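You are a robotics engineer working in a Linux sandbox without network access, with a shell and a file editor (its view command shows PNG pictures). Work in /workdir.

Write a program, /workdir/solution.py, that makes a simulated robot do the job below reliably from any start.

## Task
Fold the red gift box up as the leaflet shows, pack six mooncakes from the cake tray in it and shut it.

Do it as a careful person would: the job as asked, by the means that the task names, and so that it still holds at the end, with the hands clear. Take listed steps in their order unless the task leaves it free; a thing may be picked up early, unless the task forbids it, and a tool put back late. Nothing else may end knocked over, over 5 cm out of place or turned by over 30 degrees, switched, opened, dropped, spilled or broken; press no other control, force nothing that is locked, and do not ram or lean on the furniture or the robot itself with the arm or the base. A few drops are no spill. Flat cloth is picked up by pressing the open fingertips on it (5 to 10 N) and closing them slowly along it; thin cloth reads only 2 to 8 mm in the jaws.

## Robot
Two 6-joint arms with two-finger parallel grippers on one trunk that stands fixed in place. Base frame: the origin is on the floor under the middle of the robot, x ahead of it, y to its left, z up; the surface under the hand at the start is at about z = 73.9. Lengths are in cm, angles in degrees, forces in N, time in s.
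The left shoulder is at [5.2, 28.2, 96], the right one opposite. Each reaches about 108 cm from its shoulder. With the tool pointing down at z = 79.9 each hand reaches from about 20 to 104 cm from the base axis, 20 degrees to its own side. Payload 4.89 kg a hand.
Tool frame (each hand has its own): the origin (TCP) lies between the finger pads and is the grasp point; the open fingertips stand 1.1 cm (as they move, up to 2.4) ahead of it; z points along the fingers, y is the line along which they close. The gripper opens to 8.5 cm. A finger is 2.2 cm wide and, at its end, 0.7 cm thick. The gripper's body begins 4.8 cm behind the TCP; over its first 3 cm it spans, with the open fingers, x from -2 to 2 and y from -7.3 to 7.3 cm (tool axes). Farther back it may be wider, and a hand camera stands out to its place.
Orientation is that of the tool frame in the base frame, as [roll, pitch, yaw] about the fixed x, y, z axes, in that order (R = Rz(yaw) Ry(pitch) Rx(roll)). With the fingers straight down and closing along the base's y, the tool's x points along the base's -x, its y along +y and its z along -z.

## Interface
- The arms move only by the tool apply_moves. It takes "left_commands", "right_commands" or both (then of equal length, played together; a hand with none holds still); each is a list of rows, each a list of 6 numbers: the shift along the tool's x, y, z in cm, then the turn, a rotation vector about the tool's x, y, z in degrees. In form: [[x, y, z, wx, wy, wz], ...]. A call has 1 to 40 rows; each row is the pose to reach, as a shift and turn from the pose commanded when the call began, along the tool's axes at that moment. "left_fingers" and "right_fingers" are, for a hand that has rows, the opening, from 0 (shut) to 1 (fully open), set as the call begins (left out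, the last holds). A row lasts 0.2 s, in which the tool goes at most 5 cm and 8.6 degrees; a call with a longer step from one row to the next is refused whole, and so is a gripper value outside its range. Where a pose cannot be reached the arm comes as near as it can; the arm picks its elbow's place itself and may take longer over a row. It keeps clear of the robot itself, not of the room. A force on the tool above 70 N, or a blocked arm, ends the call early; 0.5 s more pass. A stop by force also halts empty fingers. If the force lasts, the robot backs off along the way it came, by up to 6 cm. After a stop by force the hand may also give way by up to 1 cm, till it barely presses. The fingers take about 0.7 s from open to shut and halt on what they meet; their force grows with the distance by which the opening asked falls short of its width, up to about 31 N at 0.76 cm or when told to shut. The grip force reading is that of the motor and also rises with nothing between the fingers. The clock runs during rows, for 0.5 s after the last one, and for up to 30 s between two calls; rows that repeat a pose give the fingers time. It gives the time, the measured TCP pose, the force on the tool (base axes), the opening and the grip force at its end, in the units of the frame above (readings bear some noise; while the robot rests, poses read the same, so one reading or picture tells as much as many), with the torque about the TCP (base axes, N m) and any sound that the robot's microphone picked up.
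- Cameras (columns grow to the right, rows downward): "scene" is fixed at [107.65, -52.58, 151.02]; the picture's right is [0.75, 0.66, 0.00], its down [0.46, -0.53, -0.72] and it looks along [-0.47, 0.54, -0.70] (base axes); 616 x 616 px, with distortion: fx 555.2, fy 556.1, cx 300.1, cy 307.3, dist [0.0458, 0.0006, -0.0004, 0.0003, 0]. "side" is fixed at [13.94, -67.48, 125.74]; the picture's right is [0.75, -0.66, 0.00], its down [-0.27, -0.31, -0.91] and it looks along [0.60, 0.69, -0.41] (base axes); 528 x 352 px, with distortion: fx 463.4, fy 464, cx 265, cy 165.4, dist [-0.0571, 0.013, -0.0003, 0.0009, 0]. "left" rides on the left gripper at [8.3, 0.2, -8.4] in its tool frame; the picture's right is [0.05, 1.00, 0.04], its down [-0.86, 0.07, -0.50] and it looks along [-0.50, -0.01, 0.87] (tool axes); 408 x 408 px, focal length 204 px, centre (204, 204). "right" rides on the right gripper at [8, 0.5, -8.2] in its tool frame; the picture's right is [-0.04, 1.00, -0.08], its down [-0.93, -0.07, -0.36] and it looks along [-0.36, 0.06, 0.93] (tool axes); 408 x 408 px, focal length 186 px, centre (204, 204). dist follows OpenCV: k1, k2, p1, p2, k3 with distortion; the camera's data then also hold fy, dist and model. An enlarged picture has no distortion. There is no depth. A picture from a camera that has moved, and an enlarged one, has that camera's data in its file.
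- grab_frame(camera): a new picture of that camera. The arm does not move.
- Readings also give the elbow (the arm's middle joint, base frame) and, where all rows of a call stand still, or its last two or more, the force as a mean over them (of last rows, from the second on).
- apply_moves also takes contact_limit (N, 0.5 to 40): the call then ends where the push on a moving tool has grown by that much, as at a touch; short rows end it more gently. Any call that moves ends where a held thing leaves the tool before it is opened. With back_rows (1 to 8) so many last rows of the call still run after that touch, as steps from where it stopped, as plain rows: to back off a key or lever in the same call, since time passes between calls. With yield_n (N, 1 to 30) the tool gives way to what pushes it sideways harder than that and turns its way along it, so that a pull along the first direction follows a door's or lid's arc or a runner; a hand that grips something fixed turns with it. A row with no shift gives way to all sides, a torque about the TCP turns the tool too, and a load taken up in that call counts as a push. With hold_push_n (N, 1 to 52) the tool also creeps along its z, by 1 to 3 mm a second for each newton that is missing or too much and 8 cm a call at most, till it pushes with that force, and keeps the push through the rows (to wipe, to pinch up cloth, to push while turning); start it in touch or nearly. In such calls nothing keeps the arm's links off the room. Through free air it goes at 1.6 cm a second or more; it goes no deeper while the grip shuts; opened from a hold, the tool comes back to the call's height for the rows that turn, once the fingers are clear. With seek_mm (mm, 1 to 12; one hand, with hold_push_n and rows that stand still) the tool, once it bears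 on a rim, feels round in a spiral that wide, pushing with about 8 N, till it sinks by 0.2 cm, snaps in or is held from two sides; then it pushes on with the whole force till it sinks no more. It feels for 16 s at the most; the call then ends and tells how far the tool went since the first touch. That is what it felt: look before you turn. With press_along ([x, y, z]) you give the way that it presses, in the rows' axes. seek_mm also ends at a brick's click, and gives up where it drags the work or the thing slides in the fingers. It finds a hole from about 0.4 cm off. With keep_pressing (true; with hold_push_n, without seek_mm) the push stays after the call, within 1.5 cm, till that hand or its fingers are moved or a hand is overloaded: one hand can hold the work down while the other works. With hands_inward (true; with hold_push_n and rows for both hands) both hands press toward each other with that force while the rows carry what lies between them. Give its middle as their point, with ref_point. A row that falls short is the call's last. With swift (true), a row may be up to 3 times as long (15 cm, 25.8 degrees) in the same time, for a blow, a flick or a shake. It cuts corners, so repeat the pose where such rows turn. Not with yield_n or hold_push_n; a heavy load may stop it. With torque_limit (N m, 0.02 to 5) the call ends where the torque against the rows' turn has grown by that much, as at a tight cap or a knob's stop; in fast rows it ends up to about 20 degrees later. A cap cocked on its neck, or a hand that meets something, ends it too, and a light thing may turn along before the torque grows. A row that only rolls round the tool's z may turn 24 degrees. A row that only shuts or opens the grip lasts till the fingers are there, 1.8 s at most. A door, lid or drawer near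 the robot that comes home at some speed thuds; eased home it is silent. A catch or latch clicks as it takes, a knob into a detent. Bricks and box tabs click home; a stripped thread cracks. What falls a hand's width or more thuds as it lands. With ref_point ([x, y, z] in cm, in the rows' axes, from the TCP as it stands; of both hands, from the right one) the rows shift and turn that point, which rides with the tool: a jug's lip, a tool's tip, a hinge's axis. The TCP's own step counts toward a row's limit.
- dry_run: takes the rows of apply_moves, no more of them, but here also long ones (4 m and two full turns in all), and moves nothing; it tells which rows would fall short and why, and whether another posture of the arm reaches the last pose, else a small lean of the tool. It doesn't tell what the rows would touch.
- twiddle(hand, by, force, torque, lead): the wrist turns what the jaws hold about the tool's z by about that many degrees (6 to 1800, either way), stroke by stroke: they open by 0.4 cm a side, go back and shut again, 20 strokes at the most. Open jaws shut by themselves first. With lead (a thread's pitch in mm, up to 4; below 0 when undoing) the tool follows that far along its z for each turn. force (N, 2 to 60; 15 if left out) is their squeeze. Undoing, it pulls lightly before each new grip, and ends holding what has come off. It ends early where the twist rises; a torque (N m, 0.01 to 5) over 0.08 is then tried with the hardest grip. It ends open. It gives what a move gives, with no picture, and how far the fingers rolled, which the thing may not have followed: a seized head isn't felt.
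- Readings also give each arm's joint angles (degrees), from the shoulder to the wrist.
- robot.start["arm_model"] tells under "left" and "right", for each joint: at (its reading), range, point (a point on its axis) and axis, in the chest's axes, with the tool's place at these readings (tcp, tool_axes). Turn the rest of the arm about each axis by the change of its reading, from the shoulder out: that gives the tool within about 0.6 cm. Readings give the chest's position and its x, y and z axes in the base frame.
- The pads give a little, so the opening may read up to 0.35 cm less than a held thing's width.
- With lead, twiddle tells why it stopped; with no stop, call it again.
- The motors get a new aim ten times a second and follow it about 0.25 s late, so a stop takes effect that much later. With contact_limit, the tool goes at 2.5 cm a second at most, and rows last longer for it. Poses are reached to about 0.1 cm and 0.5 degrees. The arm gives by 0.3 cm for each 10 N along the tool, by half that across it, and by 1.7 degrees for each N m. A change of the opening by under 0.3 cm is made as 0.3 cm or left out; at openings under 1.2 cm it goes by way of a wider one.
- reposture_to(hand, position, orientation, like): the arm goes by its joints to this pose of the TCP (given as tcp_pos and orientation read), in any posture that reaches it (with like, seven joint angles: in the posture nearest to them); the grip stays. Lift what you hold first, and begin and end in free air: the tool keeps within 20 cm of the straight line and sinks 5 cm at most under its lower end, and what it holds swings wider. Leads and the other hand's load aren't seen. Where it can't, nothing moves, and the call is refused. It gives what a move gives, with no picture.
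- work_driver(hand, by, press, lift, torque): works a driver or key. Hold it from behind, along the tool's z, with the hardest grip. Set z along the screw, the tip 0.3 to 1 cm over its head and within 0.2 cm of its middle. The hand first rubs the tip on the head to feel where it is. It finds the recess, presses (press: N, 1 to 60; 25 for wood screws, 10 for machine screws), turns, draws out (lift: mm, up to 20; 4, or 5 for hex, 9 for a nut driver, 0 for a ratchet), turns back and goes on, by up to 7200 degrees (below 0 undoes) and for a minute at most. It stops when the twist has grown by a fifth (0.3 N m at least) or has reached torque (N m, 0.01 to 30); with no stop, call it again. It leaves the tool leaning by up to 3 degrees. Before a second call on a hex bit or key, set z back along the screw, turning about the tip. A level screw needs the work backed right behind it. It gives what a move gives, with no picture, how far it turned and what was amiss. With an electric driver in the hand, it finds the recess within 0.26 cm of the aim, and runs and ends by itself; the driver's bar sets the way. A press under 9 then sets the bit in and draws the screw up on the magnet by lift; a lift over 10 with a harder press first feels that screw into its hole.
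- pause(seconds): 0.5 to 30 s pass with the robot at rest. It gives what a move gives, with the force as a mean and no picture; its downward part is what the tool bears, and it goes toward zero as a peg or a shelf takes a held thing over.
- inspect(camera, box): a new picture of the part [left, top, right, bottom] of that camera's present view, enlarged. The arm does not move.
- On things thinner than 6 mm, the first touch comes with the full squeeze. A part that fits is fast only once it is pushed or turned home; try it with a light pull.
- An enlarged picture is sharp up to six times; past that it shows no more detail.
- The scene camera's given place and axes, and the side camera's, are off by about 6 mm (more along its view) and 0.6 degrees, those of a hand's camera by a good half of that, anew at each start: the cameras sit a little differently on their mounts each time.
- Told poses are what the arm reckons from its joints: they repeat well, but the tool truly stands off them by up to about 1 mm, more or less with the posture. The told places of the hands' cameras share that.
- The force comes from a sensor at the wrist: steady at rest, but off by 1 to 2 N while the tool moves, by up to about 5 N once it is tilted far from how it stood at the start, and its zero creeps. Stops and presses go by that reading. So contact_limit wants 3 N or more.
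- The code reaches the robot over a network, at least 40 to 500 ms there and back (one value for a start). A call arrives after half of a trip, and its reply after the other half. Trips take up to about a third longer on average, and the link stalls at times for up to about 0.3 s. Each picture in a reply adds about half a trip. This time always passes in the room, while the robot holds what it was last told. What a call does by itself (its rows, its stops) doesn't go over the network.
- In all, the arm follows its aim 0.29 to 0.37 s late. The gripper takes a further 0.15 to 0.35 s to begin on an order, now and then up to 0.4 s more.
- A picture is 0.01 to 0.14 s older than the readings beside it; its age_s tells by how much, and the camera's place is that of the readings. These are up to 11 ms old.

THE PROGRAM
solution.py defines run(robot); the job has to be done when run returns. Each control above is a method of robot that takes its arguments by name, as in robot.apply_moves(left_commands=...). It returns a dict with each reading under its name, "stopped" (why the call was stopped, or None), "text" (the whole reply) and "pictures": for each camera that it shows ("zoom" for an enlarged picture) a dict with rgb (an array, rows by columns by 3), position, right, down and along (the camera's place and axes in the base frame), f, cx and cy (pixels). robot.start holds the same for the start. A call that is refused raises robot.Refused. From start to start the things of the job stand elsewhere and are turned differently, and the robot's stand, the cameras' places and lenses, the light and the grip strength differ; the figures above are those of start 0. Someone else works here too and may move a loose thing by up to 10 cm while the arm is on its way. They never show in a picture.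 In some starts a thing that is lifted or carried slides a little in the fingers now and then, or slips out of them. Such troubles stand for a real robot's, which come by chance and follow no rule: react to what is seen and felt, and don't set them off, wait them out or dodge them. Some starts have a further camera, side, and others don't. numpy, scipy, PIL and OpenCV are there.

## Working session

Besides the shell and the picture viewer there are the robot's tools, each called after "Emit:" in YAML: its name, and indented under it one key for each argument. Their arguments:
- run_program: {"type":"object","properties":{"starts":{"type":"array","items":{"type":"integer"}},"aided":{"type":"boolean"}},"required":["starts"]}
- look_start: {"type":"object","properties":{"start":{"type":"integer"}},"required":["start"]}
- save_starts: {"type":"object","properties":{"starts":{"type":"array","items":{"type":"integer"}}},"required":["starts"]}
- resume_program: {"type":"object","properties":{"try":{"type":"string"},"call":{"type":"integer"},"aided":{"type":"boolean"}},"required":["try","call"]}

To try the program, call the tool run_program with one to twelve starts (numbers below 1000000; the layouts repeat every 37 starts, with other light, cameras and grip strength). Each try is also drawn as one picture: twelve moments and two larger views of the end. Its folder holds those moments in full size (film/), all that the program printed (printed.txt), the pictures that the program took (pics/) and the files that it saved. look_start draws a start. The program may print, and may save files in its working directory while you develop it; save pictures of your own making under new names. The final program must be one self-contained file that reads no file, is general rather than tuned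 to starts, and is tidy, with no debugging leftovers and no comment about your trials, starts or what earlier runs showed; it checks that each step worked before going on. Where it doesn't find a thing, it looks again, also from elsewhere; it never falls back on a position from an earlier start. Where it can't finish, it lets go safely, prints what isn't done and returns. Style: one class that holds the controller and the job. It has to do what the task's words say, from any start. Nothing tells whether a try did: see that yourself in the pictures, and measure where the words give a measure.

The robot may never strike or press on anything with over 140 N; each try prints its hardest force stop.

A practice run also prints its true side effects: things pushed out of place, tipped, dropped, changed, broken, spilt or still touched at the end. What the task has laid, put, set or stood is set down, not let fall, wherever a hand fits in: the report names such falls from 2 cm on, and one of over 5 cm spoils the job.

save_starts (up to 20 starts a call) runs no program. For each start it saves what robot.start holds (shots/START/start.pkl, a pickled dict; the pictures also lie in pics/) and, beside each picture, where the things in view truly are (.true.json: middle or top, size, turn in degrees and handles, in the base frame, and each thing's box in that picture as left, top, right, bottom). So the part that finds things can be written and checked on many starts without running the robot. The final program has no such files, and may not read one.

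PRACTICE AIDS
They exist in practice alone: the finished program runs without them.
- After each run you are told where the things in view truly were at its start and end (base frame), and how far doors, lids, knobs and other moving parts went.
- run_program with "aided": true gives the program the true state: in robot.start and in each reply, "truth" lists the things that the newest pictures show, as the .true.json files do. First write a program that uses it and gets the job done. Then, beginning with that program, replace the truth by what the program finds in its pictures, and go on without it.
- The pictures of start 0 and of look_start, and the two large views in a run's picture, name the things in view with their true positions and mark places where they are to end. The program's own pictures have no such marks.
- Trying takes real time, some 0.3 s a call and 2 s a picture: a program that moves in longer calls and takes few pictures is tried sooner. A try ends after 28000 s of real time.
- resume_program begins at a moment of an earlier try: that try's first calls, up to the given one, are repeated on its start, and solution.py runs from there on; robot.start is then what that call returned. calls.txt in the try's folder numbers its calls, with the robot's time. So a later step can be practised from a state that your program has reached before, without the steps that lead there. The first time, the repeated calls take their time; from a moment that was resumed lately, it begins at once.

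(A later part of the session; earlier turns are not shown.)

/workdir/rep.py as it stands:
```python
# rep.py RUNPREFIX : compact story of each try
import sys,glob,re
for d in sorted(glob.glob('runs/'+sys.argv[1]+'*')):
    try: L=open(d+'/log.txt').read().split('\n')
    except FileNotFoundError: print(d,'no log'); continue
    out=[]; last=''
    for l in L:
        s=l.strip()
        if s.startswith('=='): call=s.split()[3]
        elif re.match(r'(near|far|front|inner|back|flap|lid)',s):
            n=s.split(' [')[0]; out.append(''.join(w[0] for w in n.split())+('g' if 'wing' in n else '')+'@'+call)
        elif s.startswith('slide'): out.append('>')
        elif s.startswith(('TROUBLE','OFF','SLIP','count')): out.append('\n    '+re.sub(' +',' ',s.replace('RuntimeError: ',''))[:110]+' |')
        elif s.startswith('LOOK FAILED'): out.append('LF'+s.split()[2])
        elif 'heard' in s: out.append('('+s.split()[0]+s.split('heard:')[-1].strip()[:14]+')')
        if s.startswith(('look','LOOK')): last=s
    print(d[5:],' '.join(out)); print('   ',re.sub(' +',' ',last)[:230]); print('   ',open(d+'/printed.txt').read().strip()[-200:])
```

Emit:
run_program:
  starts: [1,3,4,8,11,12,14,15,17,18]
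  aided: true

```text
start 1: the program ran to its end; ended at 577 s after 344 calls; force stops 0; side effects: none; picture: runs/038_start1/film.png
truly, at the start (base frame, cm): red gift box middle [63.9, 12.1, 74.5], turned 30.0 degrees; mooncake middle [75.0, -33.7, 76.2], turned -1.0 degrees; red gift box inside top [63.9, 12.2, 74.6], turned 30.0 degrees; mooncake middle [73.7, -25.4, 76.2], turned 112.0 degrees; mooncake middle [73.6, -18.1, 76.2], turned -8.0 degrees; mooncake middle [69.0, -33.2, 76.2], turned -50.0 degrees; mooncake middle [67.4, -20.9, 76.2], turned 76.0 degrees; mooncake middle [66.4, -26.6, 76.2], turned 179.0 degrees; red gift box left back ear middle [48.5, 14.4, 74.5], turned to 0.0 degrees (shut 90.0, open 0.0); red gift box back wall middle [59.0, 20.6, 74.5], turned to -0.0 degrees (shut 90.0, open 0.0); red gift box left side middle [53.4, 6.0, 74.5], turned to 0.0 degrees (shut 90.0, open 0.0); red gift box left lid wing middle [44.3, 23.4, 74.5], turned to 0.0 degrees (shut 90.0, open 0.0); red gift box lid middle [54.2, 28.8, 74.5], turned to 0.0 degrees (shut 90.0, open 0.0); red gift box left front ear middle [58.4, -2.6, 74.5], turned to -0.0 degrees (shut 90.0, open 0.0); red gift box front wall middle [68.9, 3.7, 74.5], turned to -0.0 degrees (shut 90.0, open 0.0); red gift box right back ear middle [69.5, 26.7, 74.5], turned to 0.0 degrees (shut 90.0, open 0.0)
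truly, at the end (base frame, cm): red gift box middle [62.9, 11.7, 74.5], turned 20.0 degrees; mooncake middle [67.0, 15.9, 76.0], turned -8.0 degrees; red gift box inside top [62.9, 11.9, 74.6], turned 20.0 degrees; mooncake middle [68.9, 10.8, 76.0], turned 76.0 degrees; mooncake middle [62.0, 14.3, 76.0], turned 179.0 degrees; mooncake middle [63.9, 9.0, 76.0], turned 112.0 degrees; mooncake middle [56.9, 12.4, 76.0], turned -35.0 degrees; mooncake middle [58.7, 7.2, 76.0], turned 14.0 degrees; red gift box left front ear middle [59.0, 2.9, 77.1], turned to 89.6 degrees (shut 90.0, open 0.0); red gift box left back ear middle [54.1, 15.9, 77.1], turned to 91.0 degrees (shut 90.0, open 0.0); red gift box left lid wing middle [54.2, 8.7, 78.1], turned to 90.5 degrees (shut 90.0, open 0.0); red gift box left side middle [53.9, 8.5, 77.1], turned to 89.4 degrees (shut 90.0, open 0.0); red gift box back wall middle [60.5, 18.6, 77.1], turned to 87.6 degrees (shut 90.0, open 0.0); cake tray middle [71.2, -26.6, 74.9], turned 10.0 degrees; red gift box wall top middle [65.3, 5.2, 79.7], turned to 90.6 degrees (shut 90.0, open 0.0); red gift box right back ear middle [67.0, 20.6, 77.1], turned to 91.0 degrees (shut 90.0, open 0.0)
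truly, parts that move: red gift box left back ear turns from 90 (shut) to 0 (open) degrees: 0 at the start, -43.3 to 171.5 on the way, 91 at the end; red gift box back wall turns from 90 (shut) to 0 (open) degrees: -0 at the start, -0.1 to 90.5 on the way, 87.6 at the end; red gift box left side turns from 90 (shut) to 0 (open) degrees: 0 at the start, 0 to 155.8 on the way, 89.4 at the end; red gift box left lid wing turns from 90 (shut) to 0 (open) degrees: 0 at the start, 0 to 172 on the way, 90.5 at the end; red gift box lid turns from 90 (shut) to 0 (open) degrees: 0 at the start, -0.2 to 89 on the way, 89 at the end; red gift box left front ear turns from 90 (shut) to 0 (open) degrees: -0 at the start, -43.3 to 170.7 on the way, 89.6 at the end; red gift box front wall turns from 90 (shut) to 0 (open) degrees: -0 at the start, -0 to 90.1 on the way, 89.5 at the end; red gift box right back ear turns from 90 (shut) to 0 (open) degrees: 0 at the start, -43.3 to 170.9 on the way, 91 at the end
The box is folded, packed with six mooncakes and shut.

start 3: the program ran to its end; ended at 701 s after 371 calls; force stops 0; side effects: none; picture: runs/038_start3/film.png
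truly, at the start (base frame, cm): red gift box middle [84.3, 23.2, 73.4], turned 21.0 degrees; mooncake middle [88.7, -12.9, 75.0], turned -16.0 degrees; red gift box inside top [84.3, 23.3, 73.5], turned 21.0 degrees; mooncake middle [91.7, -25.5, 75.0], turned -56.0 degrees; mooncake middle [86.8, -20.2, 75.0], turned 34.0 degrees; mooncake middle [94.5, -17.8, 75.0], turned 100.0 degrees; mooncake middle [99.2, -21.8, 75.0], turned -143.0 degrees; mooncake middle [82.7, -15.5, 75.0], turned 11.0 degrees; red gift box left side middle [72.9, 18.9, 73.4], turned to 0.0 degrees (shut 90.0, open 0.0); red gift box left back ear middle [69.5, 28.0, 73.4], turned to 0.0 degrees (shut 90.0, open 0.0); red gift box left front ear middle [76.5, 9.6, 73.4], turned to -0.0 degrees (shut 90.0, open 0.0); red gift box left lid wing middle [66.9, 37.6, 73.4], turned to 0.0 degrees (shut 90.0, open 0.0); red gift box back wall middle [80.9, 32.4, 73.4], turned to -0.0 degrees (shut 90.0, open 0.0); red gift box front wall middle [87.8, 14.0, 73.4], turned to -0.0 degrees (shut 90.0, open 0.0); red gift box lid middle [77.5, 41.2, 73.4], turned to 0.0 degrees (shut 90.0, open 0.0); red gift box wall top middle [88.8, 11.3, 73.4], turned to -0.0 degrees (shut 90.0, open 0.0)
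truly, at the end (base frame, cm): red gift box middle [75.8, 7.4, 73.4], turned -10.0 degrees; mooncake middle [81.6, 8.9, 74.8], turned -69.0 degrees; red gift box inside top [75.9, 7.5, 73.5], turned -10.0 degrees; mooncake middle [80.8, 3.8, 74.8], turned -168.0 degrees; mooncake middle [76.4, 10.0, 74.8], turned 12.0 degrees; mooncake middle [75.4, 4.3, 74.8], turned -15.0 degrees; mooncake middle [70.9, 10.8, 74.8], turned 95.0 degrees; mooncake middle [69.8, 5.5, 74.8], turned -41.0 degrees; red gift box left back ear middle [70.3, 15.4, 76.0], turned to 91.1 degrees (shut 90.0, open 0.0); red gift box left front ear middle [68.1, 1.7, 76.0], turned to 89.6 degrees (shut 90.0, open 0.0); red gift box wall top middle [74.7, 0.5, 78.6], turned to 91.0 degrees (shut 90.0, open 0.0); red gift box front wall middle [74.6, 0.3, 76.0], turned to 89.5 degrees (shut 90.0, open 0.0); red gift box inner wall middle [74.7, 0.8, 76.1], turned to 88.2 degrees (shut 90.0, open 0.0); red gift box lid flap middle [74.8, 1.1, 76.6], turned to 88.4 degrees (shut 90.0, open 0.0); red gift box left lid wing middle [66.8, 9.1, 76.7], turned to 91.4 degrees (shut 90.0, open 0.0); red gift box left side middle [66.4, 9.0, 76.0], turned to 89.3 degrees (shut 90.0, open 0.0)
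truly, parts that move: red gift box left side turns from 90 (shut) to 0 (open) degrees: 0 at the start, 0 to 156.7 on the way, 89.3 at the end; red gift box left back ear turns from 90 (shut) to 0 (open) degrees: 0 at the start, -46.9 to 172 on the way, 91.1 at the end; red gift box left front ear turns from 90 (shut) to 0 (open) degrees: -0 at the start, -46.4 to 170 on the way, 89.6 at the end; red gift box left lid wing turns from 90 (shut) to 0 (open) degrees: 0 at the start, 0 to 172 on the way, 91.4 at the end; red gift box back wall turns from 90 (shut) to 0 (open) degrees: -0 at the start, -0.2 to 90.5 on the way, 87.8 at the end; red gift box front wall turns from 90 (shut) to 0 (open) degrees: -0 at the start, -0 to 90.5 on the way, 89.5 at the end; red gift box lid turns from 90 (shut) to 0 (open) degrees: 0 at the start, -0.3 to 91.3 on the way, 91.3 at the end; red gift box wall top turns from 90 (shut) to 0 (open) degrees: -0 at the start, -0 to 102 on the way, 91 at the end
The box is folded, packed with six mooncakes and shut.

start 4: the program ran to its end; ended at 635 s after 370 calls; force stops 0; side effects: none; picture: runs/038_start4/film.png
truly, at the start (base frame, cm): red gift box middle [76.4, 10.6, 74.0], turned -7.0 degrees; mooncake middle [78.3, -30.7, 75.4], turned 107.0 degrees; red gift box inside top [76.4, 10.7, 74.1], turned -7.0 degrees; mooncake middle [74.8, -20.7, 75.4], turned -78.0 degrees; mooncake middle [65.6, -37.3, 75.4], turned -170.0 degrees; mooncake middle [63.6, -29.1, 75.4], turned -137.0 degrees; mooncake middle [72.1, -31.8, 75.4], turned -68.0 degrees; mooncake middle [69.3, -26.6, 75.4], turned -62.0 degrees; red gift box left back ear middle [65.5, 21.7, 74.0], turned to 0.0 degrees (shut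 90.0, open 0.0); red gift box left side middle [64.3, 12.0, 74.0], turned to 0.0 degrees (shut 90.0, open 0.0); red gift box back wall middle [77.6, 20.3, 74.0], turned to -0.0 degrees (shut 90.0, open 0.0); red gift box left lid wing middle [67.6, 31.4, 74.0], turned to 0.0 degrees (shut 90.0, open 0.0); red gift box lid middle [78.7, 29.7, 74.0], turned to 0.0 degrees (shut 90.0, open 0.0); red gift box left front ear middle [63.2, 2.2, 74.0], turned to -0.0 degrees (shut 90.0, open 0.0); red gift box front wall middle [75.3, 0.8, 74.0], turned to -0.0 degrees (shut 90.0, open 0.0); red gift box right back ear middle [89.7, 18.8, 74.0], turned to 0.0 degrees (shut 90.0, open 0.0)
truly, at the end (base frame, cm): red gift box middle [72.6, 10.3, 74.0], turned -16.0 degrees; mooncake middle [78.3, 11.2, 75.3], turned -77.0 degrees; red gift box inside top [72.6, 10.4, 74.1], turned -16.0 degrees; mooncake middle [76.8, 6.1, 75.3], turned -106.0 degrees; mooncake middle [73.1, 12.7, 75.3], turned 109.0 degrees; mooncake middle [71.6, 7.5, 75.3], turned -68.0 degrees; mooncake middle [67.9, 14.4, 75.3], turned -153.0 degrees; mooncake middle [66.3, 9.0, 75.3], turned -169.0 degrees; cake tray middle [70.3, -29.3, 74.3], turned 119.0 degrees; red gift box left back ear middle [67.9, 18.8, 76.6], turned to 92.3 degrees (shut 90.0, open 0.0); red gift box left front ear middle [64.2, 5.5, 76.6], turned to 89.6 degrees (shut 90.0, open 0.0); red gift box wall top middle [70.6, 3.6, 79.2], turned to 92.0 degrees (shut 90.0, open 0.0); red gift box front wall middle [70.6, 3.4, 76.6], turned to 89.5 degrees (shut 90.0, open 0.0); red gift box left lid wing middle [63.7, 13.0, 77.4], turned to 90.8 degrees (shut 90.0, open 0.0); red gift box left side middle [63.3, 13.0, 76.6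], turned to 89.5 degrees (shut 90.0, open 0.0); red gift box lid flap middle [70.8, 4.2, 77.3], turned to 89.2 degrees (shut 90.0, open 0.0)
truly, parts that move: red gift box left back ear turns from 90 (shut) to 0 (open) degrees: 0 at the start, -50.3 to 172 on the way, 92.3 at the end; red gift box left side turns from 90 (shut) to 0 (open) degrees: 0 at the start, 0 to 157.5 on the way, 89.5 at the end; red gift box back wall turns from 90 (shut) to 0 (open) degrees: -0 at the start, -0.3 to 90.5 on the way, 87.9 at the end; red gift box left lid wing turns from 90 (shut) to 0 (open) degrees: 0 at the start, 0 to 172 on the way, 90.8 at the end; red gift box lid turns from 90 (shut) to 0 (open) degrees: 0 at the start, -0.2 to 90.5 on the way, 90.5 at the end; red gift box left front ear turns from 90 (shut) to 0 (open) degrees: -0 at the start, -50.3 to 170.1 on the way, 89.6 at the end; red gift box front wall turns from 90 (shut) to 0 (open) degrees: -0 at the start, -0 to 90.5 on the way, 89.5 at the end; red gift box right back ear turns from 90 (shut) to 0 (open) degrees: 0 at the start, -39.3 to 171.7 on the way, 92.3 at the end
The box is folded, packed with six mooncakes and shut.

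start 8: the program ran to its end; ended at 621 s after 351 calls; force stops 0; side effects: none; picture: runs/038_start8/film.png
truly, at the start (base frame, cm): red gift box middle [66.8, 36.0, 73.8], turned 38.0 degrees; mooncake middle [74.1, 3.1, 75.4], turned 17.0 degrees; red gift box inside top [66.8, 36.1, 73.9], turned 38.0 degrees; mooncake middle [70.8, -5.1, 75.4], turned 92.0 degrees; mooncake middle [66.9, 7.2, 75.4], turned 125.0 degrees; mooncake middle [77.7, -5.4, 75.4], turned 113.0 degrees; mooncake middle [73.2, 11.0, 75.4], turned -46.0 degrees; mooncake middle [67.9, 0.6, 75.4], turned 102.0 degrees; cake tray middle [71.6, 1.7, 74.2], turned -164.0 degrees; red gift box left back ear middle [51.2, 36.2, 73.8], turned to 0.0 degrees (shut 90.0, open 0.0); red gift box back wall middle [60.8, 43.8, 73.8], turned to -0.0 degrees (shut 90.0, open 0.0); red gift box left side middle [57.2, 28.5, 73.8], turned to 0.0 degrees (shut 90.0, open 0.0); red gift box left lid wing middle [45.9, 44.6, 73.8], turned to 0.0 degrees (shut 90.0, open 0.0); red gift box lid middle [55.0, 51.2, 73.8], turned to -0.0 degrees (shut 90.0, open 0.0); red gift box left front ear middle [63.3, 20.7, 73.8], turned to -0.0 degrees (shut 90.0, open 0.0); red gift box front wall middle [72.9, 28.3, 73.8], turned to -0.0 degrees (shut 90.0, open 0.0)
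truly, at the end (base frame, cm): red gift box middle [65.7, 23.9, 73.8], turned 18.0 degrees; mooncake middle [70.0, 28.1, 75.2], turned -45.0 degrees; red gift box inside top [65.7, 24.0, 73.9], turned 18.0 degrees; mooncake middle [71.7, 22.9, 75.2], turned 126.0 degrees; mooncake middle [64.9, 26.5, 75.2], turned 17.0 degrees; mooncake middle [66.5, 21.2, 75.2], turned 103.0 degrees; mooncake middle [59.7, 24.8, 75.2], turned 93.0 degrees; mooncake middle [61.4, 19.5, 75.2], turned 112.0 degrees; red gift box left front ear middle [61.5, 15.2, 76.4], turned to 89.6 degrees (shut 90.0, open 0.0); red gift box left back ear middle [57.1, 28.4, 76.4], turned to 91.5 degrees (shut 90.0, open 0.0); cake tray middle [71.6, 1.7, 74.2], turned -164.0 degrees; red gift box left side middle [56.6, 20.9, 76.4], turned to 89.5 degrees (shut 90.0, open 0.0); red gift box back wall middle [63.4, 30.9, 76.4], turned to 87.8 degrees (shut 90.0, open 0.0); red gift box left lid wing middle [56.9, 21.2, 77.1], turned to 91.3 degrees (shut 90.0, open 0.0); red gift box wall top middle [67.9, 17.3, 79.0], turned to 91.2 degrees (shut 90.0, open 0.0); red gift box front wall middle [68.0, 17.1, 76.4], turned to 89.5 degrees (shut 90.0, open 0.0)
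truly, parts that move: red gift box left back ear turns from 90 (shut) to 0 (open) degrees: 0 at the start, -51.6 to 170.6 on the way, 91.5 at the end; red gift box back wall turns from 90 (shut) to 0 (open) degrees: -0 at the start, -0.2 to 90.5 on the way, 87.8 at the end; red gift box left side turns from 90 (shut) to 0 (open) degrees: 0 at the start, 0 to 157.8 on the way, 89.5 at the end; red gift box left lid wing turns from 90 (shut) to 0 (open) degrees: 0 at the start, 0 to 172 on the way, 91.3 at the end; red gift box lid turns from 90 (shut) to 0 (open) degrees: -0 at the start, -0.3 to 91.3 on the way, 91.3 at the end; red gift box left front ear turns from 90 (shut) to 0 (open) degrees: -0 at the start, -51.7 to 170.6 on the way, 89.6 at the end; red gift box front wall turns from 90 (shut) to 0 (open) degrees: -0 at the start, -0 to 90.5 on the way, 89.5 at the end; red gift box right side turns from 90 (shut) to 0 (open) degrees: 0 at the start, 0 to 155.2 on the way, 89.5 at the end
The box is folded, packed with six mooncakes and shut.

start 11: the program ran to its end; ended at 647 s after 361 calls; force stops 0; side effects: none; picture: runs/038_start11/film.png
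truly, at the start (base frame, cm): red gift box middle [75.2, 16.1, 75.0], turned -12.0 degrees; mooncake middle [87.6, -27.7, 76.7], turned -164.0 degrees; red gift box inside top [75.2, 16.2, 75.1], turned -12.0 degrees; mooncake middle [83.3, -19.9, 76.7], turned 35.0 degrees; mooncake middle [80.6, -25.5, 76.7], turned -76.0 degrees; mooncake middle [89.2, -19.1, 76.7], turned 76.0 degrees; mooncake middle [75.7, -16.1, 76.7], turned 82.0 degrees; mooncake middle [74.1, -22.2, 76.7], turned -125.0 degrees; red gift box left side middle [63.2, 18.6, 75.0], turned to 0.0 degrees (shut 90.0, open 0.0); red gift box left front ear middle [61.2, 8.9, 75.0], turned to -0.0 degrees (shut 90.0, open 0.0); red gift box left back ear middle [65.2, 28.1, 75.0], turned to 0.0 degrees (shut 90.0, open 0.0); red gift box front wall middle [73.2, 6.4, 75.0], turned to -0.0 degrees (shut 90.0, open 0.0); red gift box back wall middle [77.2, 25.7, 75.0], turned to -0.0 degrees (shut 90.0, open 0.0); red gift box wall top middle [72.6, 3.7, 75.0], turned to -0.0 degrees (shut 90.0, open 0.0); red gift box inner wall middle [72.0, 0.9, 75.0], turned to -0.0 degrees (shut 90.0, open 0.0); red gift box left lid wing middle [68.2, 37.6, 75.0], turned to 0.0 degrees (shut 90.0, open 0.0)
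truly, at the end (base frame, cm): red gift box middle [71.8, 13.5, 75.0], turned -12.0 degrees; mooncake middle [77.5, 15.0, 76.5], turned 81.0 degrees; red gift box inside top [71.8, 13.6, 75.1], turned -12.0 degrees; mooncake middle [76.4, 9.6, 76.5], turned 35.0 degrees; mooncake middle [72.4, 16.3, 76.5], turned -126.0 degrees; mooncake middle [71.0, 10.8, 76.5], turned 78.0 degrees; mooncake middle [66.9, 17.2, 76.5], turned -76.0 degrees; mooncake middle [65.9, 11.9, 76.5], turned -164.0 degrees; red gift box left back ear middle [66.5, 21.7, 77.6], turned to 90.5 degrees (shut 90.0, open 0.0); red gift box left front ear middle [63.8, 8.0, 77.6], turned to 89.6 degrees (shut 90.0, open 0.0); red gift box wall top middle [70.4, 6.6, 80.2], turned to 92.1 degrees (shut 90.0, open 0.0); red gift box front wall middle [70.3, 6.4, 77.6], turned to 89.5 degrees (shut 90.0, open 0.0); red gift box lid flap middle [70.5, 7.2, 78.6], turned to 89.8 degrees (shut 90.0, open 0.0); red gift box inner wall middle [70.5, 6.9, 77.6], turned to 87.1 degrees (shut 90.0, open 0.0); red gift box left lid wing middle [62.8, 15.5, 78.5], turned to 91.1 degrees (shut 90.0, open 0.0); red gift box left side middle [62.4, 15.4, 77.6], turned to 89.5 degrees (shut 90.0, open 0.0)
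truly, parts that move: red gift box left side turns from 90 (shut) to 0 (open) degrees: 0 at the start, 0 to 157.2 on the way, 89.5 at the end; red gift box left front ear turns from 90 (shut) to 0 (open) degrees: -0 at the start, -49.2 to 172 on the way, 89.6 at the end; red gift box left back ear turns from 90 (shut) to 0 (open) degrees: 0 at the start, -49.1 to 171.4 on the way, 90.5 at the end; red gift box front wall turns from 90 (shut) to 0 (open) degrees: -0 at the start, -0 to 90.5 on the way, 89.5 at the end; red gift box back wall turns from 90 (shut) to 0 (open) degrees: -0 at the start, -0.1 to 90.5 on the way, 87.6 at the end; red gift box wall top turns from 90 (shut) to 0 (open) degrees: -0 at the start, -0 to 102.2 on the way, 92.1 at the end; red gift box inner wall turns from 90 (shut) to 0 (open) degrees: -0 at the start, -0 to 106.6 on the way, 87.1 at the end; red gift box left lid wing turns from 90 (shut) to 0 (open) degrees: 0 at the start, 0 to 172 on the way, 91.1 at the end
The box is folded, packed with six mooncakes and shut.

start 12: the program ran to its end; ended at 673 s after 377 calls; force stops 0; side effects: none; picture: runs/038_start12/film.png
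truly, at the start (base frame, cm): red gift box middle [75.9, 6.8, 74.3], turned -37.0 degrees; mooncake middle [75.3, -14.0, 76.0], turned -93.0 degrees; red gift box inside top [76.0, 6.9, 74.4], turned -37.0 degrees; mooncake middle [69.9, -18.5, 76.0], turned 143.0 degrees; mooncake middle [76.6, -22.0, 75.9], turned 101.0 degrees; mooncake middle [80.4, -27.9, 75.9], turned 27.0 degrees; mooncake middle [87.0, -22.6, 75.9], turned -157.0 degrees; mooncake middle [81.9, -18.0, 75.9], turned -141.0 degrees; red gift box left side middle [66.2, 14.2, 74.3], turned to -0.0 degrees (shut 90.0, open 0.0); red gift box left back ear middle [72.1, 21.9, 74.3], turned to 0.0 degrees (shut 90.0, open 0.0); red gift box left front ear middle [60.3, 6.3, 74.3], turned to -0.0 degrees (shut 90.0, open 0.0); red gift box left lid wing middle [78.8, 29.2, 74.3], turned to 0.0 degrees (shut 90.0, open 0.0); cake tray middle [77.9, -20.3, 74.8], turned -140.0 degrees; red gift box back wall middle [81.9, 14.6, 74.3], turned to -0.0 degrees (shut 90.0, open 0.0); red gift box front wall middle [70.0, -1.0, 74.3], turned to -0.0 degrees (shut 90.0, open 0.0); red gift box wall top middle [68.3, -3.3, 74.3], turned to -0.0 degrees (shut 90.0, open 0.0)
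truly, at the end (base frame, cm): red gift box middle [73.3, 13.3, 74.3], turned -7.0 degrees; mooncake middle [78.8, 15.3, 75.6], turned -93.0 degrees; red gift box inside top [73.3, 13.4, 74.4], turned -7.0 degrees; mooncake middle [78.4, 9.8, 75.6], turned 143.0 degrees; mooncake middle [73.7, 16.0, 75.6], turned -141.0 degrees; mooncake middle [72.8, 10.5, 75.6], turned 101.0 degrees; mooncake middle [68.4, 16.7, 75.6], turned -157.0 degrees; mooncake middle [67.5, 11.2, 75.6], turned 26.0 degrees; red gift box left back ear middle [67.4, 21.1, 76.9], turned to 89.5 degrees (shut 90.0, open 0.0); cake tray middle [78.0, -20.3, 74.7], turned -140.0 degrees; red gift box left front ear middle [65.7, 7.2, 76.9], turned to 89.6 degrees (shut 90.0, open 0.0); red gift box wall top middle [72.4, 6.4, 79.5], turned to 84.9 degrees (shut 90.0, open 0.0); red gift box front wall middle [72.4, 6.1, 76.9], turned to 89.5 degrees (shut 90.0, open 0.0); red gift box lid flap middle [72.5, 6.9, 77.5], turned to 90.1 degrees (shut 90.0, open 0.0); red gift box inner wall middle [72.4, 6.7, 76.9], turned to 94.3 degrees (shut 90.0, open 0.0); red gift box left lid wing middle [64.1, 14.5, 77.6], turned to 91.0 degrees (shut 90.0, open 0.0)
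truly, parts that move: red gift box left side turns from 90 (shut) to 0 (open) degrees: -0 at the start, -0 to 157 on the way, 89.1 at the end; red gift box left back ear turns from 90 (shut) to 0 (open) degrees: 0 at the start, -48.2 to 169.7 on the way, 89.5 at the end; red gift box left front ear turns from 90 (shut) to 0 (open) degrees: -0 at the start, -48.3 to 171.9 on the way, 89.6 at the end; red gift box left lid wing turns from 90 (shut) to 0 (open) degrees: 0 at the start, 0 to 172 on the way, 91 at the end; red gift box back wall turns from 90 (shut) to 0 (open) degrees: -0 at the start, -0.2 to 90.5 on the way, 89.2 at the end; red gift box front wall turns from 90 (shut) to 0 (open) degrees: -0 at the start, -0.1 to 90.5 on the way, 89.5 at the end; red gift box wall top turns from 90 (shut) to 0 (open) degrees: -0 at the start, -0 to 88.1 on the way, 84.9 at the end; red gift box right side turns from 90 (shut) to 0 (open) degrees: -0.1 at the start, -0.1 to 153.4 on the way, 89.1 at the end
The box is folded, packed with six mooncakes and shut.

start 14: the program ran to its end; ended at 612 s after 336 calls; force stops 0; side effects: none; picture: runs/038_start14/film.png
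truly, at the start (base frame, cm): red gift box middle [66.0, 16.1, 73.4], turned 30.0 degrees; mooncake middle [66.7, -20.6, 75.0], turned -56.0 degrees; red gift box inside top [65.9, 16.2, 73.5], turned 30.0 degrees; mooncake middle [73.8, -16.6, 75.0], turned 80.0 degrees; mooncake middle [80.9, -31.2, 75.0], turned -43.0 degrees; mooncake middle [71.0, -27.5, 75.0], turned -104.0 degrees; mooncake middle [73.2, -33.6, 75.0], turned 118.0 degrees; mooncake middle [76.9, -23.8, 75.0], turned 37.0 degrees; red gift box back wall middle [61.2, 24.6, 73.4], turned to -0.0 degrees (shut 90.0, open 0.0); red gift box left side middle [55.4, 10.0, 73.4], turned to 0.0 degrees (shut 90.0, open 0.0); red gift box left back ear middle [50.6, 18.5, 73.4], turned to 0.0 degrees (shut 90.0, open 0.0); cake tray middle [73.5, -24.3, 73.8], turned 28.0 degrees; red gift box front wall middle [70.8, 7.5, 73.4], turned to -0.0 degrees (shut 90.0, open 0.0); red gift box lid middle [56.5, 32.8, 73.4], turned to 0.0 degrees (shut 90.0, open 0.0); red gift box right side middle [76.6, 22.1, 73.4], turned to -0.0 degrees (shut 90.0, open 0.0); red gift box left front ear middle [60.3, 1.5, 73.4], turned to -0.0 degrees (shut 90.0, open 0.0)
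truly, at the end (base frame, cm): red gift box middle [65.1, 15.6, 73.4], turned 20.0 degrees; mooncake middle [69.3, 20.0, 74.8], turned 80.0 degrees; red gift box inside top [65.1, 15.8, 73.5], turned 20.0 degrees; mooncake middle [71.0, 14.9, 74.8], turned -56.0 degrees; mooncake middle [64.2, 18.2, 74.8], turned 41.0 degrees; mooncake middle [66.1, 13.0, 74.8], turned -103.0 degrees; mooncake middle [59.1, 16.5, 74.8], turned -42.0 degrees; mooncake middle [61.0, 11.1, 74.8], turned 117.0 degrees; red gift box left front ear middle [61.1, 6.8, 76.0], turned to 89.6 degrees (shut 90.0, open 0.0); red gift box left back ear middle [56.4, 19.8, 76.0], turned to 91.8 degrees (shut 90.0, open 0.0); red gift box left lid wing middle [56.4, 12.7, 76.9], turned to 91.2 degrees (shut 90.0, open 0.0); red gift box left side middle [56.0, 12.4, 76.0], turned to 89.5 degrees (shut 90.0, open 0.0); red gift box back wall middle [62.7, 22.5, 76.0], turned to 87.7 degrees (shut 90.0, open 0.0); red gift box wall top middle [67.5, 9.0, 78.6], turned to 91.7 degrees (shut 90.0, open 0.0); cake tray middle [73.5, -24.3, 73.8], turned 28.0 degrees; red gift box lid flap middle [67.2, 9.6, 77.1], turned to 90.0 degrees (shut 90.0, open 0.0)
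truly, parts that move: red gift box back wall turns from 90 (shut) to 0 (open) degrees: -0 at the start, -0.7 to 90.5 on the way, 87.7 at the end; red gift box left side turns from 90 (shut) to 0 (open) degrees: 0 at the start, 0 to 157.3 on the way, 89.5 at the end; red gift box left back ear turns from 90 (shut) to 0 (open) degrees: 0 at the start, -49.2 to 171.9 on the way, 91.8 at the end; red gift box front wall turns from 90 (shut) to 0 (open) degrees: -0 at the start, -0 to 90.5 on the way, 89.5 at the end; red gift box lid turns from 90 (shut) to 0 (open) degrees: 0 at the start, -0.2 to 89.5 on the way, 89.5 at the end; red gift box right side turns from 90 (shut) to 0 (open) degrees: -0 at the start, -0 to 154.8 on the way, 89.5 at the end; red gift box left front ear turns from 90 (shut) to 0 (open) degrees: -0 at the start, -49.3 to 170.8 on the way, 89.6 at the end; red gift box wall top turns from 90 (shut) to 0 (open) degrees: -0 at the start, -0 to 101.8 on the way, 91.7 at the end
The box is folded, packed with six mooncakes and shut.

start 15: the program ran to its end; ended at 630 s after 356 calls; force stops 0; side effects: none; picture: runs/038_start15/film.png
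truly, at the start (base frame, cm): red gift box middle [74.7, 8.1, 74.0], turned -12.0 degrees; mooncake middle [73.9, -26.9, 75.6], turned 175.0 degrees; red gift box inside top [74.7, 8.2, 74.1], turned -12.0 degrees; mooncake middle [83.4, -28.5, 75.6], turned -180.0 degrees; mooncake middle [79.4, -24.6, 75.6], turned -107.0 degrees; mooncake middle [76.3, -32.9, 75.6], turned 176.0 degrees; mooncake middle [70.3, -21.0, 75.6], turned 95.0 degrees; mooncake middle [77.9, -16.8, 75.6], turned 40.0 degrees; cake tray middle [76.9, -24.5, 74.3], turned 25.0 degrees; red gift box left side middle [62.7, 10.7, 74.0], turned to 0.0 degrees (shut 90.0, open 0.0); red gift box left back ear middle [64.9, 20.2, 74.0], turned to 0.0 degrees (shut 90.0, open 0.0); red gift box left front ear middle [60.7, 1.0, 74.0], turned to -0.0 degrees (shut 90.0, open 0.0); red gift box left lid wing middle [67.9, 29.7, 74.0], turned to 0.0 degrees (shut 90.0, open 0.0); red gift box back wall middle [76.8, 17.7, 74.0], turned to -0.0 degrees (shut 90.0, open 0.0); red gift box front wall middle [72.6, -1.5, 74.0], turned to -0.0 degrees (shut 90.0, open 0.0); red gift box wall top middle [71.9, -4.3, 74.0], turned to -0.0 degrees (shut 90.0, open 0.0)
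truly, at the end (base frame, cm): red gift box middle [70.6, 7.6, 74.0], turned -3.0 degrees; mooncake middle [76.0, 10.0, 75.4], turned 40.0 degrees; red gift box inside top [70.6, 7.7, 74.1], turned -3.0 degrees; mooncake middle [75.8, 4.5, 75.4], turned 95.0 degrees; mooncake middle [70.6, 10.2, 75.4], turned -63.0 degrees; mooncake middle [70.5, 4.7, 75.4], turned 175.0 degrees; mooncake middle [65.4, 10.6, 75.4], turned 179.0 degrees; mooncake middle [65.0, 5.0, 75.4], turned 176.0 degrees; red gift box left back ear middle [64.1, 14.9, 76.6], turned to 91.2 degrees (shut 90.0, open 0.0); red gift box left front ear middle [63.5, 1.0, 76.6], turned to 89.6 degrees (shut 90.0, open 0.0); cake tray middle [76.9, -24.5, 74.3], turned 25.0 degrees; red gift box wall top middle [70.2, 0.6, 79.2], turned to 91.0 degrees (shut 90.0, open 0.0); red gift box front wall middle [70.2, 0.4, 76.6], turned to 89.5 degrees (shut 90.0, open 0.0); red gift box lid flap middle [70.2, 1.2, 77.5], turned to 89.7 degrees (shut 90.0, open 0.0); red gift box inner wall middle [70.2, 0.9, 76.6], turned to 88.2 degrees (shut 90.0, open 0.0); red gift box back wall middle [71.0, 14.9, 76.6], turned to 87.7 degrees (shut 90.0, open 0.0)
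truly, parts that move: red gift box left side turns from 90 (shut) to 0 (open) degrees: 0 at the start, 0 to 156.5 on the way, 89.5 at the end; red gift box left back ear turns from 90 (shut) to 0 (open) degrees: 0 at the start, -46.5 to 170.6 on the way, 91.2 at the end; red gift box left front ear turns from 90 (shut) to 0 (open) degrees: -0 at the start, -46.5 to 172 on the way, 89.6 at the end; red gift box left lid wing turns from 90 (shut) to 0 (open) degrees: 0 at the start, 0 to 172 on the way, 90.8 at the end; red gift box back wall turns from 90 (shut) to 0 (open) degrees: -0 at the start, -0.2 to 90.5 on the way, 87.7 at the end; red gift box front wall turns from 90 (shut) to 0 (open) degrees: -0 at the start, -0 to 90.5 on the way, 89.5 at the end; red gift box wall top turns from 90 (shut) to 0 (open) degrees: -0 at the start, -0 to 101.8 on the way, 91 at the end; red gift box right side turns from 90 (shut) to 0 (open) degrees: 0 at the start, 0 to 155.2 on the way, 89.5 at the end
The box is folded, packed with six mooncakes and shut.

start 17: the program ran to its end; ended at 579 s after 344 calls; force stops 0; side effects: mc cake broken; picture: runs/038_start17/film.png
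truly, at the start (base frame, cm): red gift box middle [77.1, 18.6, 75.0], turned 19.0 degrees; mooncake middle [82.7, -20.5, 76.6], turned -81.0 degrees; red gift box inside top [77.0, 18.7, 75.1], turned 19.0 degrees; mooncake middle [88.5, -16.0, 76.6], turned -1.0 degrees; mooncake middle [93.2, -23.8, 76.6], turned 174.0 degrees; mooncake middle [77.3, -19.0, 76.6], turned 31.0 degrees; mooncake middle [77.8, -29.0, 76.6], turned 48.0 degrees; mooncake middle [83.8, -27.2, 76.6], turned -88.0 degrees; red gift box left back ear middle [62.4, 24.0, 75.0], turned to 0.0 degrees (shut 90.0, open 0.0); red gift box left side middle [65.5, 14.7, 75.0], turned to 0.0 degrees (shut 90.0, open 0.0); red gift box left lid wing middle [60.1, 33.6, 75.0], turned to 0.0 degrees (shut 90.0, open 0.0); red gift box left front ear middle [68.7, 5.4, 75.0], turned to -0.0 degrees (shut 90.0, open 0.0); red gift box back wall middle [73.9, 27.9, 75.0], turned to -0.0 degrees (shut 90.0, open 0.0); red gift box lid middle [70.9, 36.9, 75.0], turned to -0.0 degrees (shut 90.0, open 0.0); cake tray middle [84.2, -21.8, 75.4], turned -70.0 degrees; red gift box lid flap middle [68.0, 45.5, 75.0], turned to 0.0 degrees (shut 90.0, open 0.0)
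truly, at the end (base frame, cm): red gift box middle [72.7, 9.7, 75.0], turned 8.0 degrees; mooncake middle [77.7, 13.2, 76.4], turned 46.0 degrees; red gift box inside top [72.7, 9.8, 75.1], turned 8.0 degrees; mooncake middle [78.4, 7.7, 76.4], turned 0.0 degrees; mooncake middle [72.3, 12.4, 76.4], turned -81.0 degrees; mooncake middle [73.0, 6.9, 76.4], turned -88.0 degrees; mooncake middle [66.9, 11.6, 76.4], turned 49.0 degrees; mooncake middle [67.6, 6.0, 76.4], turned 174.0 degrees; red gift box left front ear middle [67.1, 1.8, 77.6], turned to 89.6 degrees (shut 90.0, open 0.0); red gift box left back ear middle [64.9, 15.6, 77.6], turned to 90.6 degrees (shut 90.0, open 0.0); red gift box back wall middle [71.7, 16.9, 77.6], turned to 87.6 degrees (shut 90.0, open 0.0); red gift box wall top middle [73.7, 2.8, 80.2], turned to 90.4 degrees (shut 90.0, open 0.0); red gift box left lid wing middle [63.6, 8.5, 78.5], turned to 90.7 degrees (shut 90.0, open 0.0); red gift box left side middle [63.2, 8.3, 77.6], turned to 89.4 degrees (shut 90.0, open 0.0); red gift box front wall middle [73.8, 2.5, 77.6], turned to 89.5 degrees (shut 90.0, open 0.0); red gift box lid flap middle [73.6, 3.4, 78.6], turned to 89.9 degrees (shut 90.0, open 0.0)
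truly, parts that move: red gift box left back ear turns from 90 (shut) to 0 (open) degrees: 0 at the start, -48 to 171.7 on the way, 90.6 at the end; red gift box left side turns from 90 (shut) to 0 (open) degrees: 0 at the start, 0 to 156.9 on the way, 89.4 at the end; red gift box left lid wing turns from 90 (shut) to 0 (open) degrees: 0 at the start, 0 to 172 on the way, 90.7 at the end; red gift box left front ear turns from 90 (shut) to 0 (open) degrees: -0 at the start, -48 to 169.8 on the way, 89.6 at the end; red gift box back wall turns from 90 (shut) to 0 (open) degrees: -0 at the start, -0.3 to 90.5 on the way, 87.6 at the end; red gift box lid turns from 90 (shut) to 0 (open) degrees: -0 at the start, -0.5 to 89.5 on the way, 89.5 at the end; red gift box lid flap turns from 90 (shut) to 0 (open) degrees: 0 at the start, 0 to 159.3 on the way, 89.9 at the end; red gift box front wall turns from 90 (shut) to 0 (open) degrees: -0 at the start, -0 to 90.6 on the way, 89.5 at the end
The box is folded, packed with six mooncakes and shut.

start 18: the program ran to its end; ended at 592 s after 326 calls; force stops 0; side effects: none; picture: runs/038_start18/film.png
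truly, at the start (base frame, cm): red gift box middle [68.6, 0.8, 73.3], turned 12.0 degrees; mooncake middle [62.3, -26.9, 75.0], turned -153.0 degrees; red gift box inside top [68.5, 0.9, 73.4], turned 12.0 degrees; mooncake middle [58.4, -36.3, 75.0], turned -173.0 degrees; mooncake middle [65.2, -32.5, 75.0], turned -13.0 degrees; mooncake middle [70.1, -39.6, 75.0], turned 80.0 degrees; mooncake middle [54.7, -29.7, 75.0], turned -52.0 degrees; mooncake middle [63.0, -41.4, 75.0], turned -135.0 degrees; red gift box left side middle [56.6, -1.9, 73.3], turned to 0.0 degrees (shut 90.0, open 0.0); red gift box left back ear middle [54.6, 7.7, 73.3], turned to 0.0 degrees (shut 90.0, open 0.0); red gift box left front ear middle [58.8, -11.5, 73.3], turned to -0.0 degrees (shut 90.0, open 0.0); red gift box back wall middle [66.4, 10.4, 73.3], turned to -0.0 degrees (shut 90.0, open 0.0); red gift box left lid wing middle [53.3, 17.5, 73.3], turned to 0.0 degrees (shut 90.0, open 0.0); red gift box front wall middle [70.7, -8.8, 73.3], turned to -0.0 degrees (shut 90.0, open 0.0); red gift box wall top middle [71.3, -11.6, 73.3], turned to -0.0 degrees (shut 90.0, open 0.0); red gift box lid middle [64.4, 19.6, 73.3], turned to -0.0 degrees (shut 90.0, open 0.0)
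truly, at the end (base frame, cm): red gift box middle [68.8, 0.2, 73.3], turned 13.0 degrees; mooncake middle [73.5, 3.9, 74.8], turned -153.0 degrees; red gift box inside top [68.7, 0.4, 73.4], turned 13.0 degrees; mooncake middle [74.8, -1.5, 74.8], turned -13.0 degrees; mooncake middle [68.3, 2.8, 74.8], turned -52.0 degrees; mooncake middle [69.6, -2.6, 74.8], turned -173.0 degrees; mooncake middle [63.1, 1.6, 74.8], turned 80.0 degrees; mooncake middle [64.1, -3.9, 74.8], turned -136.0 degrees; cake tray middle [62.9, -33.8, 73.7], turned -148.0 degrees; red gift box left front ear middle [63.8, -8.1, 76.0], turned to 89.6 degrees (shut 90.0, open 0.0); red gift box left back ear middle [60.5, 5.4, 76.0], turned to 91.5 degrees (shut 90.0, open 0.0); red gift box back wall middle [67.1, 7.4, 76.0], turned to 87.8 degrees (shut 90.0, open 0.0); red gift box left lid wing middle [59.8, -1.7, 76.8], turned to 91.1 degrees (shut 90.0, open 0.0); red gift box left side middle [59.4, -1.9, 76.0], turned to 89.3 degrees (shut 90.0, open 0.0); red gift box wall top middle [70.3, -6.6, 78.6], turned to 89.8 degrees (shut 90.0, open 0.0); red gift box front wall middle [70.4, -6.8, 76.0], turned to 89.5 degrees (shut 90.0, open 0.0)
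truly, parts that move: red gift box left side turns from 90 (shut) to 0 (open) degrees: 0 at the start, 0 to 157.4 on the way, 89.3 at the end; red gift box left back ear turns from 90 (shut) to 0 (open) degrees: 0 at the start, -49.9 to 172 on the way, 91.5 at the end; red gift box left front ear turns from 90 (shut) to 0 (open) degrees: -0 at the start, -49.9 to 170 on the way, 89.6 at the end; red gift box back wall turns from 90 (shut) to 0 (open) degrees: -0 at the start, -0.2 to 90.5 on the way, 87.8 at the end; red gift box left lid wing turns from 90 (shut) to 0 (open) degrees: 0 at the start, 0 to 172 on the way, 91.1 at the end; red gift box front wall turns from 90 (shut) to 0 (open) degrees: -0 at the start, -0 to 90.5 on the way, 89.5 at the end; red gift box wall top turns from 90 (shut) to 0 (open) degrees: -0 at the start, -0 to 98.4 on the way, 89.8 at the end; red gift box lid turns from 90 (shut) to 0 (open) degrees: -0 at the start, -0.5 to 90.1 on the way, 90.1 at the end
The box is folded, packed with six mooncakes and shut.
```

```bash
cd /workdir && python rep.py 038
```

```text
038_start1 ns@14 fs@30 nfe@46 nbe@62 fbe@78 > ffe@94 fw@123 iw@138 (159click, click) nwg@166 fwg@182 f@198 bw@214 l@230 l@250 l@265 l@278 l@293 l@307 
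    count: empty 0 astray [] | l@325
    look 343 [62.91 11.76 19.94] err [ 0.01 0.06 -0.06] 167/179 187/205 64/68 bw=88/88 l=88/89 f=92/90
    The box is folded, packed with six mooncakes and shut.
038_start11 ns@14 fs@30 nfe@46 ffe@62 nbe@79 fbe@95 fw@111 iw@126 (146click, click) fwg@153 f@169 > LF189 LF189 nwg@185 bw@219 l@235 l@255 l@268 l@283 l@300 LF318 LF318 l@322 
    count: empty 0 astray [] | l@342
    look 360 [ 71.82 13.62 -11.87] err [0.02 0.12 0.13] 159/163 161/191 67/71 bw=87/88 l=90/90 f=92/90
    The box is folded, packed with six mooncakes and shut.
038_start12 > fs@14 > ns@60 nfe@89 ffe@105 nbe@121 fbe@137 fw@153 iw@168 (190click, click) nwg@197 fwg@213 f@230 bw@246 l@262 l@282 l@297 l@310 l@323 l@338 
    count: empty 0 astray [] | l@358
    look 376 [73.32 13.44 -7.2 ] err [ 0.02 0.14 -0.2 ] 230/244 172/207 61/72 bw=89/89 l=90/90 f=91/90
    The box is folded, packed with six mooncakes and shut.
038_start14 fs@14 > ns@30 nfe@59 ffe@75 nbe@91 fbe@107 fw@123 iw@138 (158click, click) nwg@165 fwg@181 f@197 bw@213 l@229 l@247 l@260 l@273 l@286 l@299 
    count: empty 0 astray [] | l@317
    look 335 [65.11 15.75 19.88] err [ 0.01 0.15 -0.12] 140/145 164/194 112/119 bw=87/88 l=90/90 f=93/90
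    The box is folded, packed with six mooncakes and shut.
038_start15 ns@14 > fs@30 nfe@59 ffe@75 nbe@91 fbe@107 fw@123 iw@138 (158click, click) nwg@165 fwg@181 LF197 LF197 f@201 bw@217 l@233 l@254 l@267 l@282 l@297 l@317 
    count: empty 0 astray [] | l@337
    look 355 [70.53 7.69 -3.14] err [-0.07 0.09 -0.14] 154/163 154/177 100/129 bw=89/88 l=88/90 f=92/90
    The box is folded, packed with six mooncakes and shut.
038_start17 ns@14 fs@30 nfe@46 nbe@62 > ffe@78 fbe@107 fw@123 iw@138 (159click, click) nwg@166 fwg@182 f@198 bw@214 l@230 l@248 l@261 l@276 l@289 l@307 
    count: empty 0 astray [] | l@325
    look 343 [72.7 9.92 8.61] err [-0. 0.22 0.61] 163/165 173/198 17/19 bw=87/88 l=89/90 f=92/90
    The box is folded, packed with six mooncakes and shut.
038_start18 ns@14 fs@30 nfe@46 ffe@62 nbe@78 fbe@94 fw@110 iw@125 (145click, click) nwg@152 fwg@168 f@184 bw@200 l@216 l@234 l@247 l@260 l@275 l@288 
    count: empty 0 astray [] | l@307
    look 325 [68.84 0.31 12.95] err [ 0.04 0.11 -0.05] 158/172 170/200 98/120 bw=87/88 l=90/90 f=91/90
    The box is folded, packed with six mooncakes and shut.
038_start3 > ns@14 fs@43 nfe@59 nbe@75 > ffe@91 fbe@120 fw@136 iw@151 (171click, click) nwg@178 fwg@194 f@210 bw@226 l@242 l@263 l@278 l@296 l@313 l@328 
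    count: empty 0 astray [] | l@352
    look 370 [75.78 7.52 -9.74] err [-0.02 0.12 0.26] 171/197 158/181 0/0 bw=87/88 l=91/91 f=92/88
    The box is folded, packed with six mooncakes and shut.
038_start4 ns@14 > fs@30 nfe@59 ffe@75 nbe@91 fbe@107 fw@123 iw@138 (159click, click) nwg@166 fwg@182 f@199 bw@215 l@231 l@253 l@270 
    SLIP? cake gone 274 | l@274 l@296 l@313 l@328 
    count: empty 0 astray [] | l@351
    look 369 [ 72.67 10.37 -15.83] err [0.07 0.07 0.17] 178/211 143/206 115/119 bw=86/88 l=92/90 f=91/89
    The box is folded, packed with six mooncakes and shut.
038_start8 fs@14 > ns@30 nfe@59 ffe@75 nbe@91 fbe@107 fw@123 iw@138 (158click, click) > nwg@165 fwg@194 f@210 bw@226 l@242 l@260 l@273 l@288 l@301 l@314 
    count: empty 0 astray [] | l@332
    look 350 [65.73 23.98 18.25] err [0.03 0.08 0.25] 209/219 183/213 93/101 bw=88/88 l=90/91 f=92/88
    The box is folded, packed with six mooncakes and shut.
```

```bash
cd /workdir && awk '/choose call 230/,0' runs/038_start17/log.txt | grep -E "grip|cakes|STOP|size" | cut -c1-130; awk '$2>230 && $2<320' runs/038_start17/moves.txt | grep -E "pick|lay" | sed 's/l\[.* r\[/r[/; s/_cake//' | cut -c1-140 | head -60
```

```text
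   cakes [[0.13, 0.11], [0.08, 0.11], [0.07, 0.09], [0.05, -0.06], [0.17, -0.01], [0.17, 0.06]] [4.15 2.42] [4.4, 4.4, 2.7]
   cakes [[0.09, 0.06]] [4.15 2.42] [4.4, 4.4, 2.7]
   cakes [[0.1, 0.11]] [4.15 2.42] [4.4, 4.4, 2.7]
   grip 4.24 3.7 lean 0
   cakes [[0.06, 0.12]] [4.15 2.42] [4.4, 4.4, 2.7]
   cakes [[0.07, 0.13]] [4.15 2.42] [4.4, 4.4, 2.7]
   grip 4.24 4.2 lean 0
   cakes [[0.1, 0.19]] [4.15 2.42] [4.4, 4.4, 2.7]
   cakes [[0.09, 0.22]] [4.15 2.42] [4.4, 4.4, 2.7]
   grip 4.12 3.8 lean 0
   STOP 271 stopped in row 5 (right hand): the force on the tool changed by as much as was asked; the commanded pose now lies on t
   cakes [[0.15, 0.14]] [4.15 2.42] [4.4, 4.4, 2.7]
   cakes [[0.15, 0.2]] [4.15 2.42] [4.4, 4.4, 2.7]
   grip 4.24 3.7 lean 0
   cakes [[0.07, 0.1]] [4.15 2.42] [4.4, 4.4, 2.7]
   cakes [[0.02, 0.13]] [4.15 2.42] [4.4, 4.4, 2.7]
   STOP 295 stopped in row 3 (right hand): the held thing left the tool; the commanded pose is now the measured one
   grip 3.95 4.0 lean 0
   cakes [[0.12, 0.1]] [4.15 2.42] [4.4, 4.4, 2.7]
   cakes [[0.07, 0.19]] [4.15 2.42] [4.4, 4.4, 2.7]
   grip 4.28 4.5 lean 0
 m 238 pick r[ 0.6 -28.9 4.1] F[0. 0. 0.] w5.32/0.0
 m 240 pick r[ 0.5 -28.8 1.1] F[ 0. 0. -0.] w5.32/0.0
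 m 241 pick r[ 0.5 -28.8 1.1] F[0. 0. 0.] w4.24/3.7
 m 242 lay r[5.5 2.9 2.1] F[-0. -0. -1.] w4.24/3.1
 m 243 lay r[5.5 2.9 0.9] F[ 0. 0. -0.] w4.24/3.6
 m 244 lay r[5.5 2.8 0.9] F[ 0. -0. -0.] w5.11/0.0
 m 251 pick r[ 11.9 -27.4 4.1] F[ 0. -0. -0.] w5.4/0.1
 m 253 pick r[ 11.9 -27.4 1.1] F[ 1. -0. -0.] w5.4/0.1
 m 254 pick r[ 11.9 -27.4 1.1] F[ 0. -0. -0.] w4.24/4.2
 m 255 lay r[ 5.3 -2.6 2.1] F[ 0. -0. -1.] w4.24/3.7
 m 256 lay r[ 5.3 -2.5 1. ] F[ 0. -0. -0.] w4.24/4.0
 m 257 lay r[ 5.3 -2.5 1. ] F[ 0. -0. -0.] w5.11/0.0
 m 264 pick r[ 5.6 -31.1 4.1] F[ 1. -0. -0.] w5.4/0.1
 m 266 pick r[ 5.6 -31.2 1.1] F[-0. -0. -0.] w5.4/0.0
 m 267 pick r[ 5.6 -31.2 1.1] F[-0. -0. -0.] w4.24/0.7
 m 268 pick r[ 5.6 -31.2 1.1] F[-0. -0. -0.] w4.52/0.0
 m 269 pick r[ 5.6 -31.2 1.1] F[-0. -0. -0.] w4.12/3.8
 m 270 lay r[0. 2.9 2. ] F[ 0. -0. -1.] w4.12/3.7
 m 271 lay r[0.1 2.8 0.9] F[ 1. -0. -0.] w4.12/4.2
 m 272 lay r[0.1 2.8 0.9] F[ 0. -0. -0.] w4.92/0.0
 m 279 pick r[ 5.7 -37.8 4.1] F[ 1. -0. -0.] w5.4/0.0
 m 281 pick r[ 5.7 -37.7 1.1] F[ 0. 0. -0.] w5.4/0.0
 m 282 pick r[ 5.7 -37.7 1.1] F[0. 0. 0.] w4.24/3.7
 m 283 lay r[-0.1 -2.5 2.1] F[ 0. -0. -0.] w4.24/3.4
 m 284 lay r[-0.1 -2.5 1. ] F[ 0. -0. -1.] w4.24/3.2
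 m 285 lay r[-0.1 -2.5 0.9] F[ 0. -0. -1.] w5.07/0.0
 m 292 pick r[ -0.5 -38.9 4.1] F[ 0. -0. -0.] w5.4/0.0
 m 294 pick r[ -0.5 -38.9 1.2] F[-0. -0. -0.] w5.4/0.0
 m 296 pick r[ -0.5 -38.9 1.1] F[ 0. -0. -1.] w4.28/0.1
 m 297 pick r[ -0.5 -38.9 1.1] F[ 0. 0. -1.] w4.6/0.0
 m 298 pick r[ -0.5 -38.9 1.1] F[ 0. 0. -1.] w4.05/0.8
 m 299 pick r[ -0.5 -38.9 1.1] F[ 0. 0. -1.] w4.31/0.1
 m 300 pick r[ -0.5 -38.9 1.1] F[ 0. 0. -0.] w3.95/4.0
 m 301 lay r[-5.4 2.8 2. ] F[ 0. 0. -1.] w3.95/3.9
 m 302 lay r[-5.4 2.8 1. ] F[ 1. -0. 2.] w3.95/4.0
 m 303 lay r[-5.4 2.8 0.8] F[ 1. -0. 0.] w4.71/0.2
 m 310 pick r[ 15.6 -35.7 4.1] F[ 0. -0. -0.] w5.32/0.0
 m 312 pick r[ 15.6 -35.7 1.1] F[ 0. -0. -0.] w5.32/0.1
 m 313 pick r[ 15.6 -35.7 1.1] F[-0. 0. 0.] w4.28/4.5
 m 314 lay r[-5.5 -2.7 2. ] F[ 0. 0. -1.] w4.28/4.3
 m 315 lay r[-5.5 -2.7 0.9] F[ 1. 0. -0.] w4.28/3.9
 m 316 lay r[-5.5 -2.7 0.9] F[ 0. 0. -0.] w5.04/0.0
```

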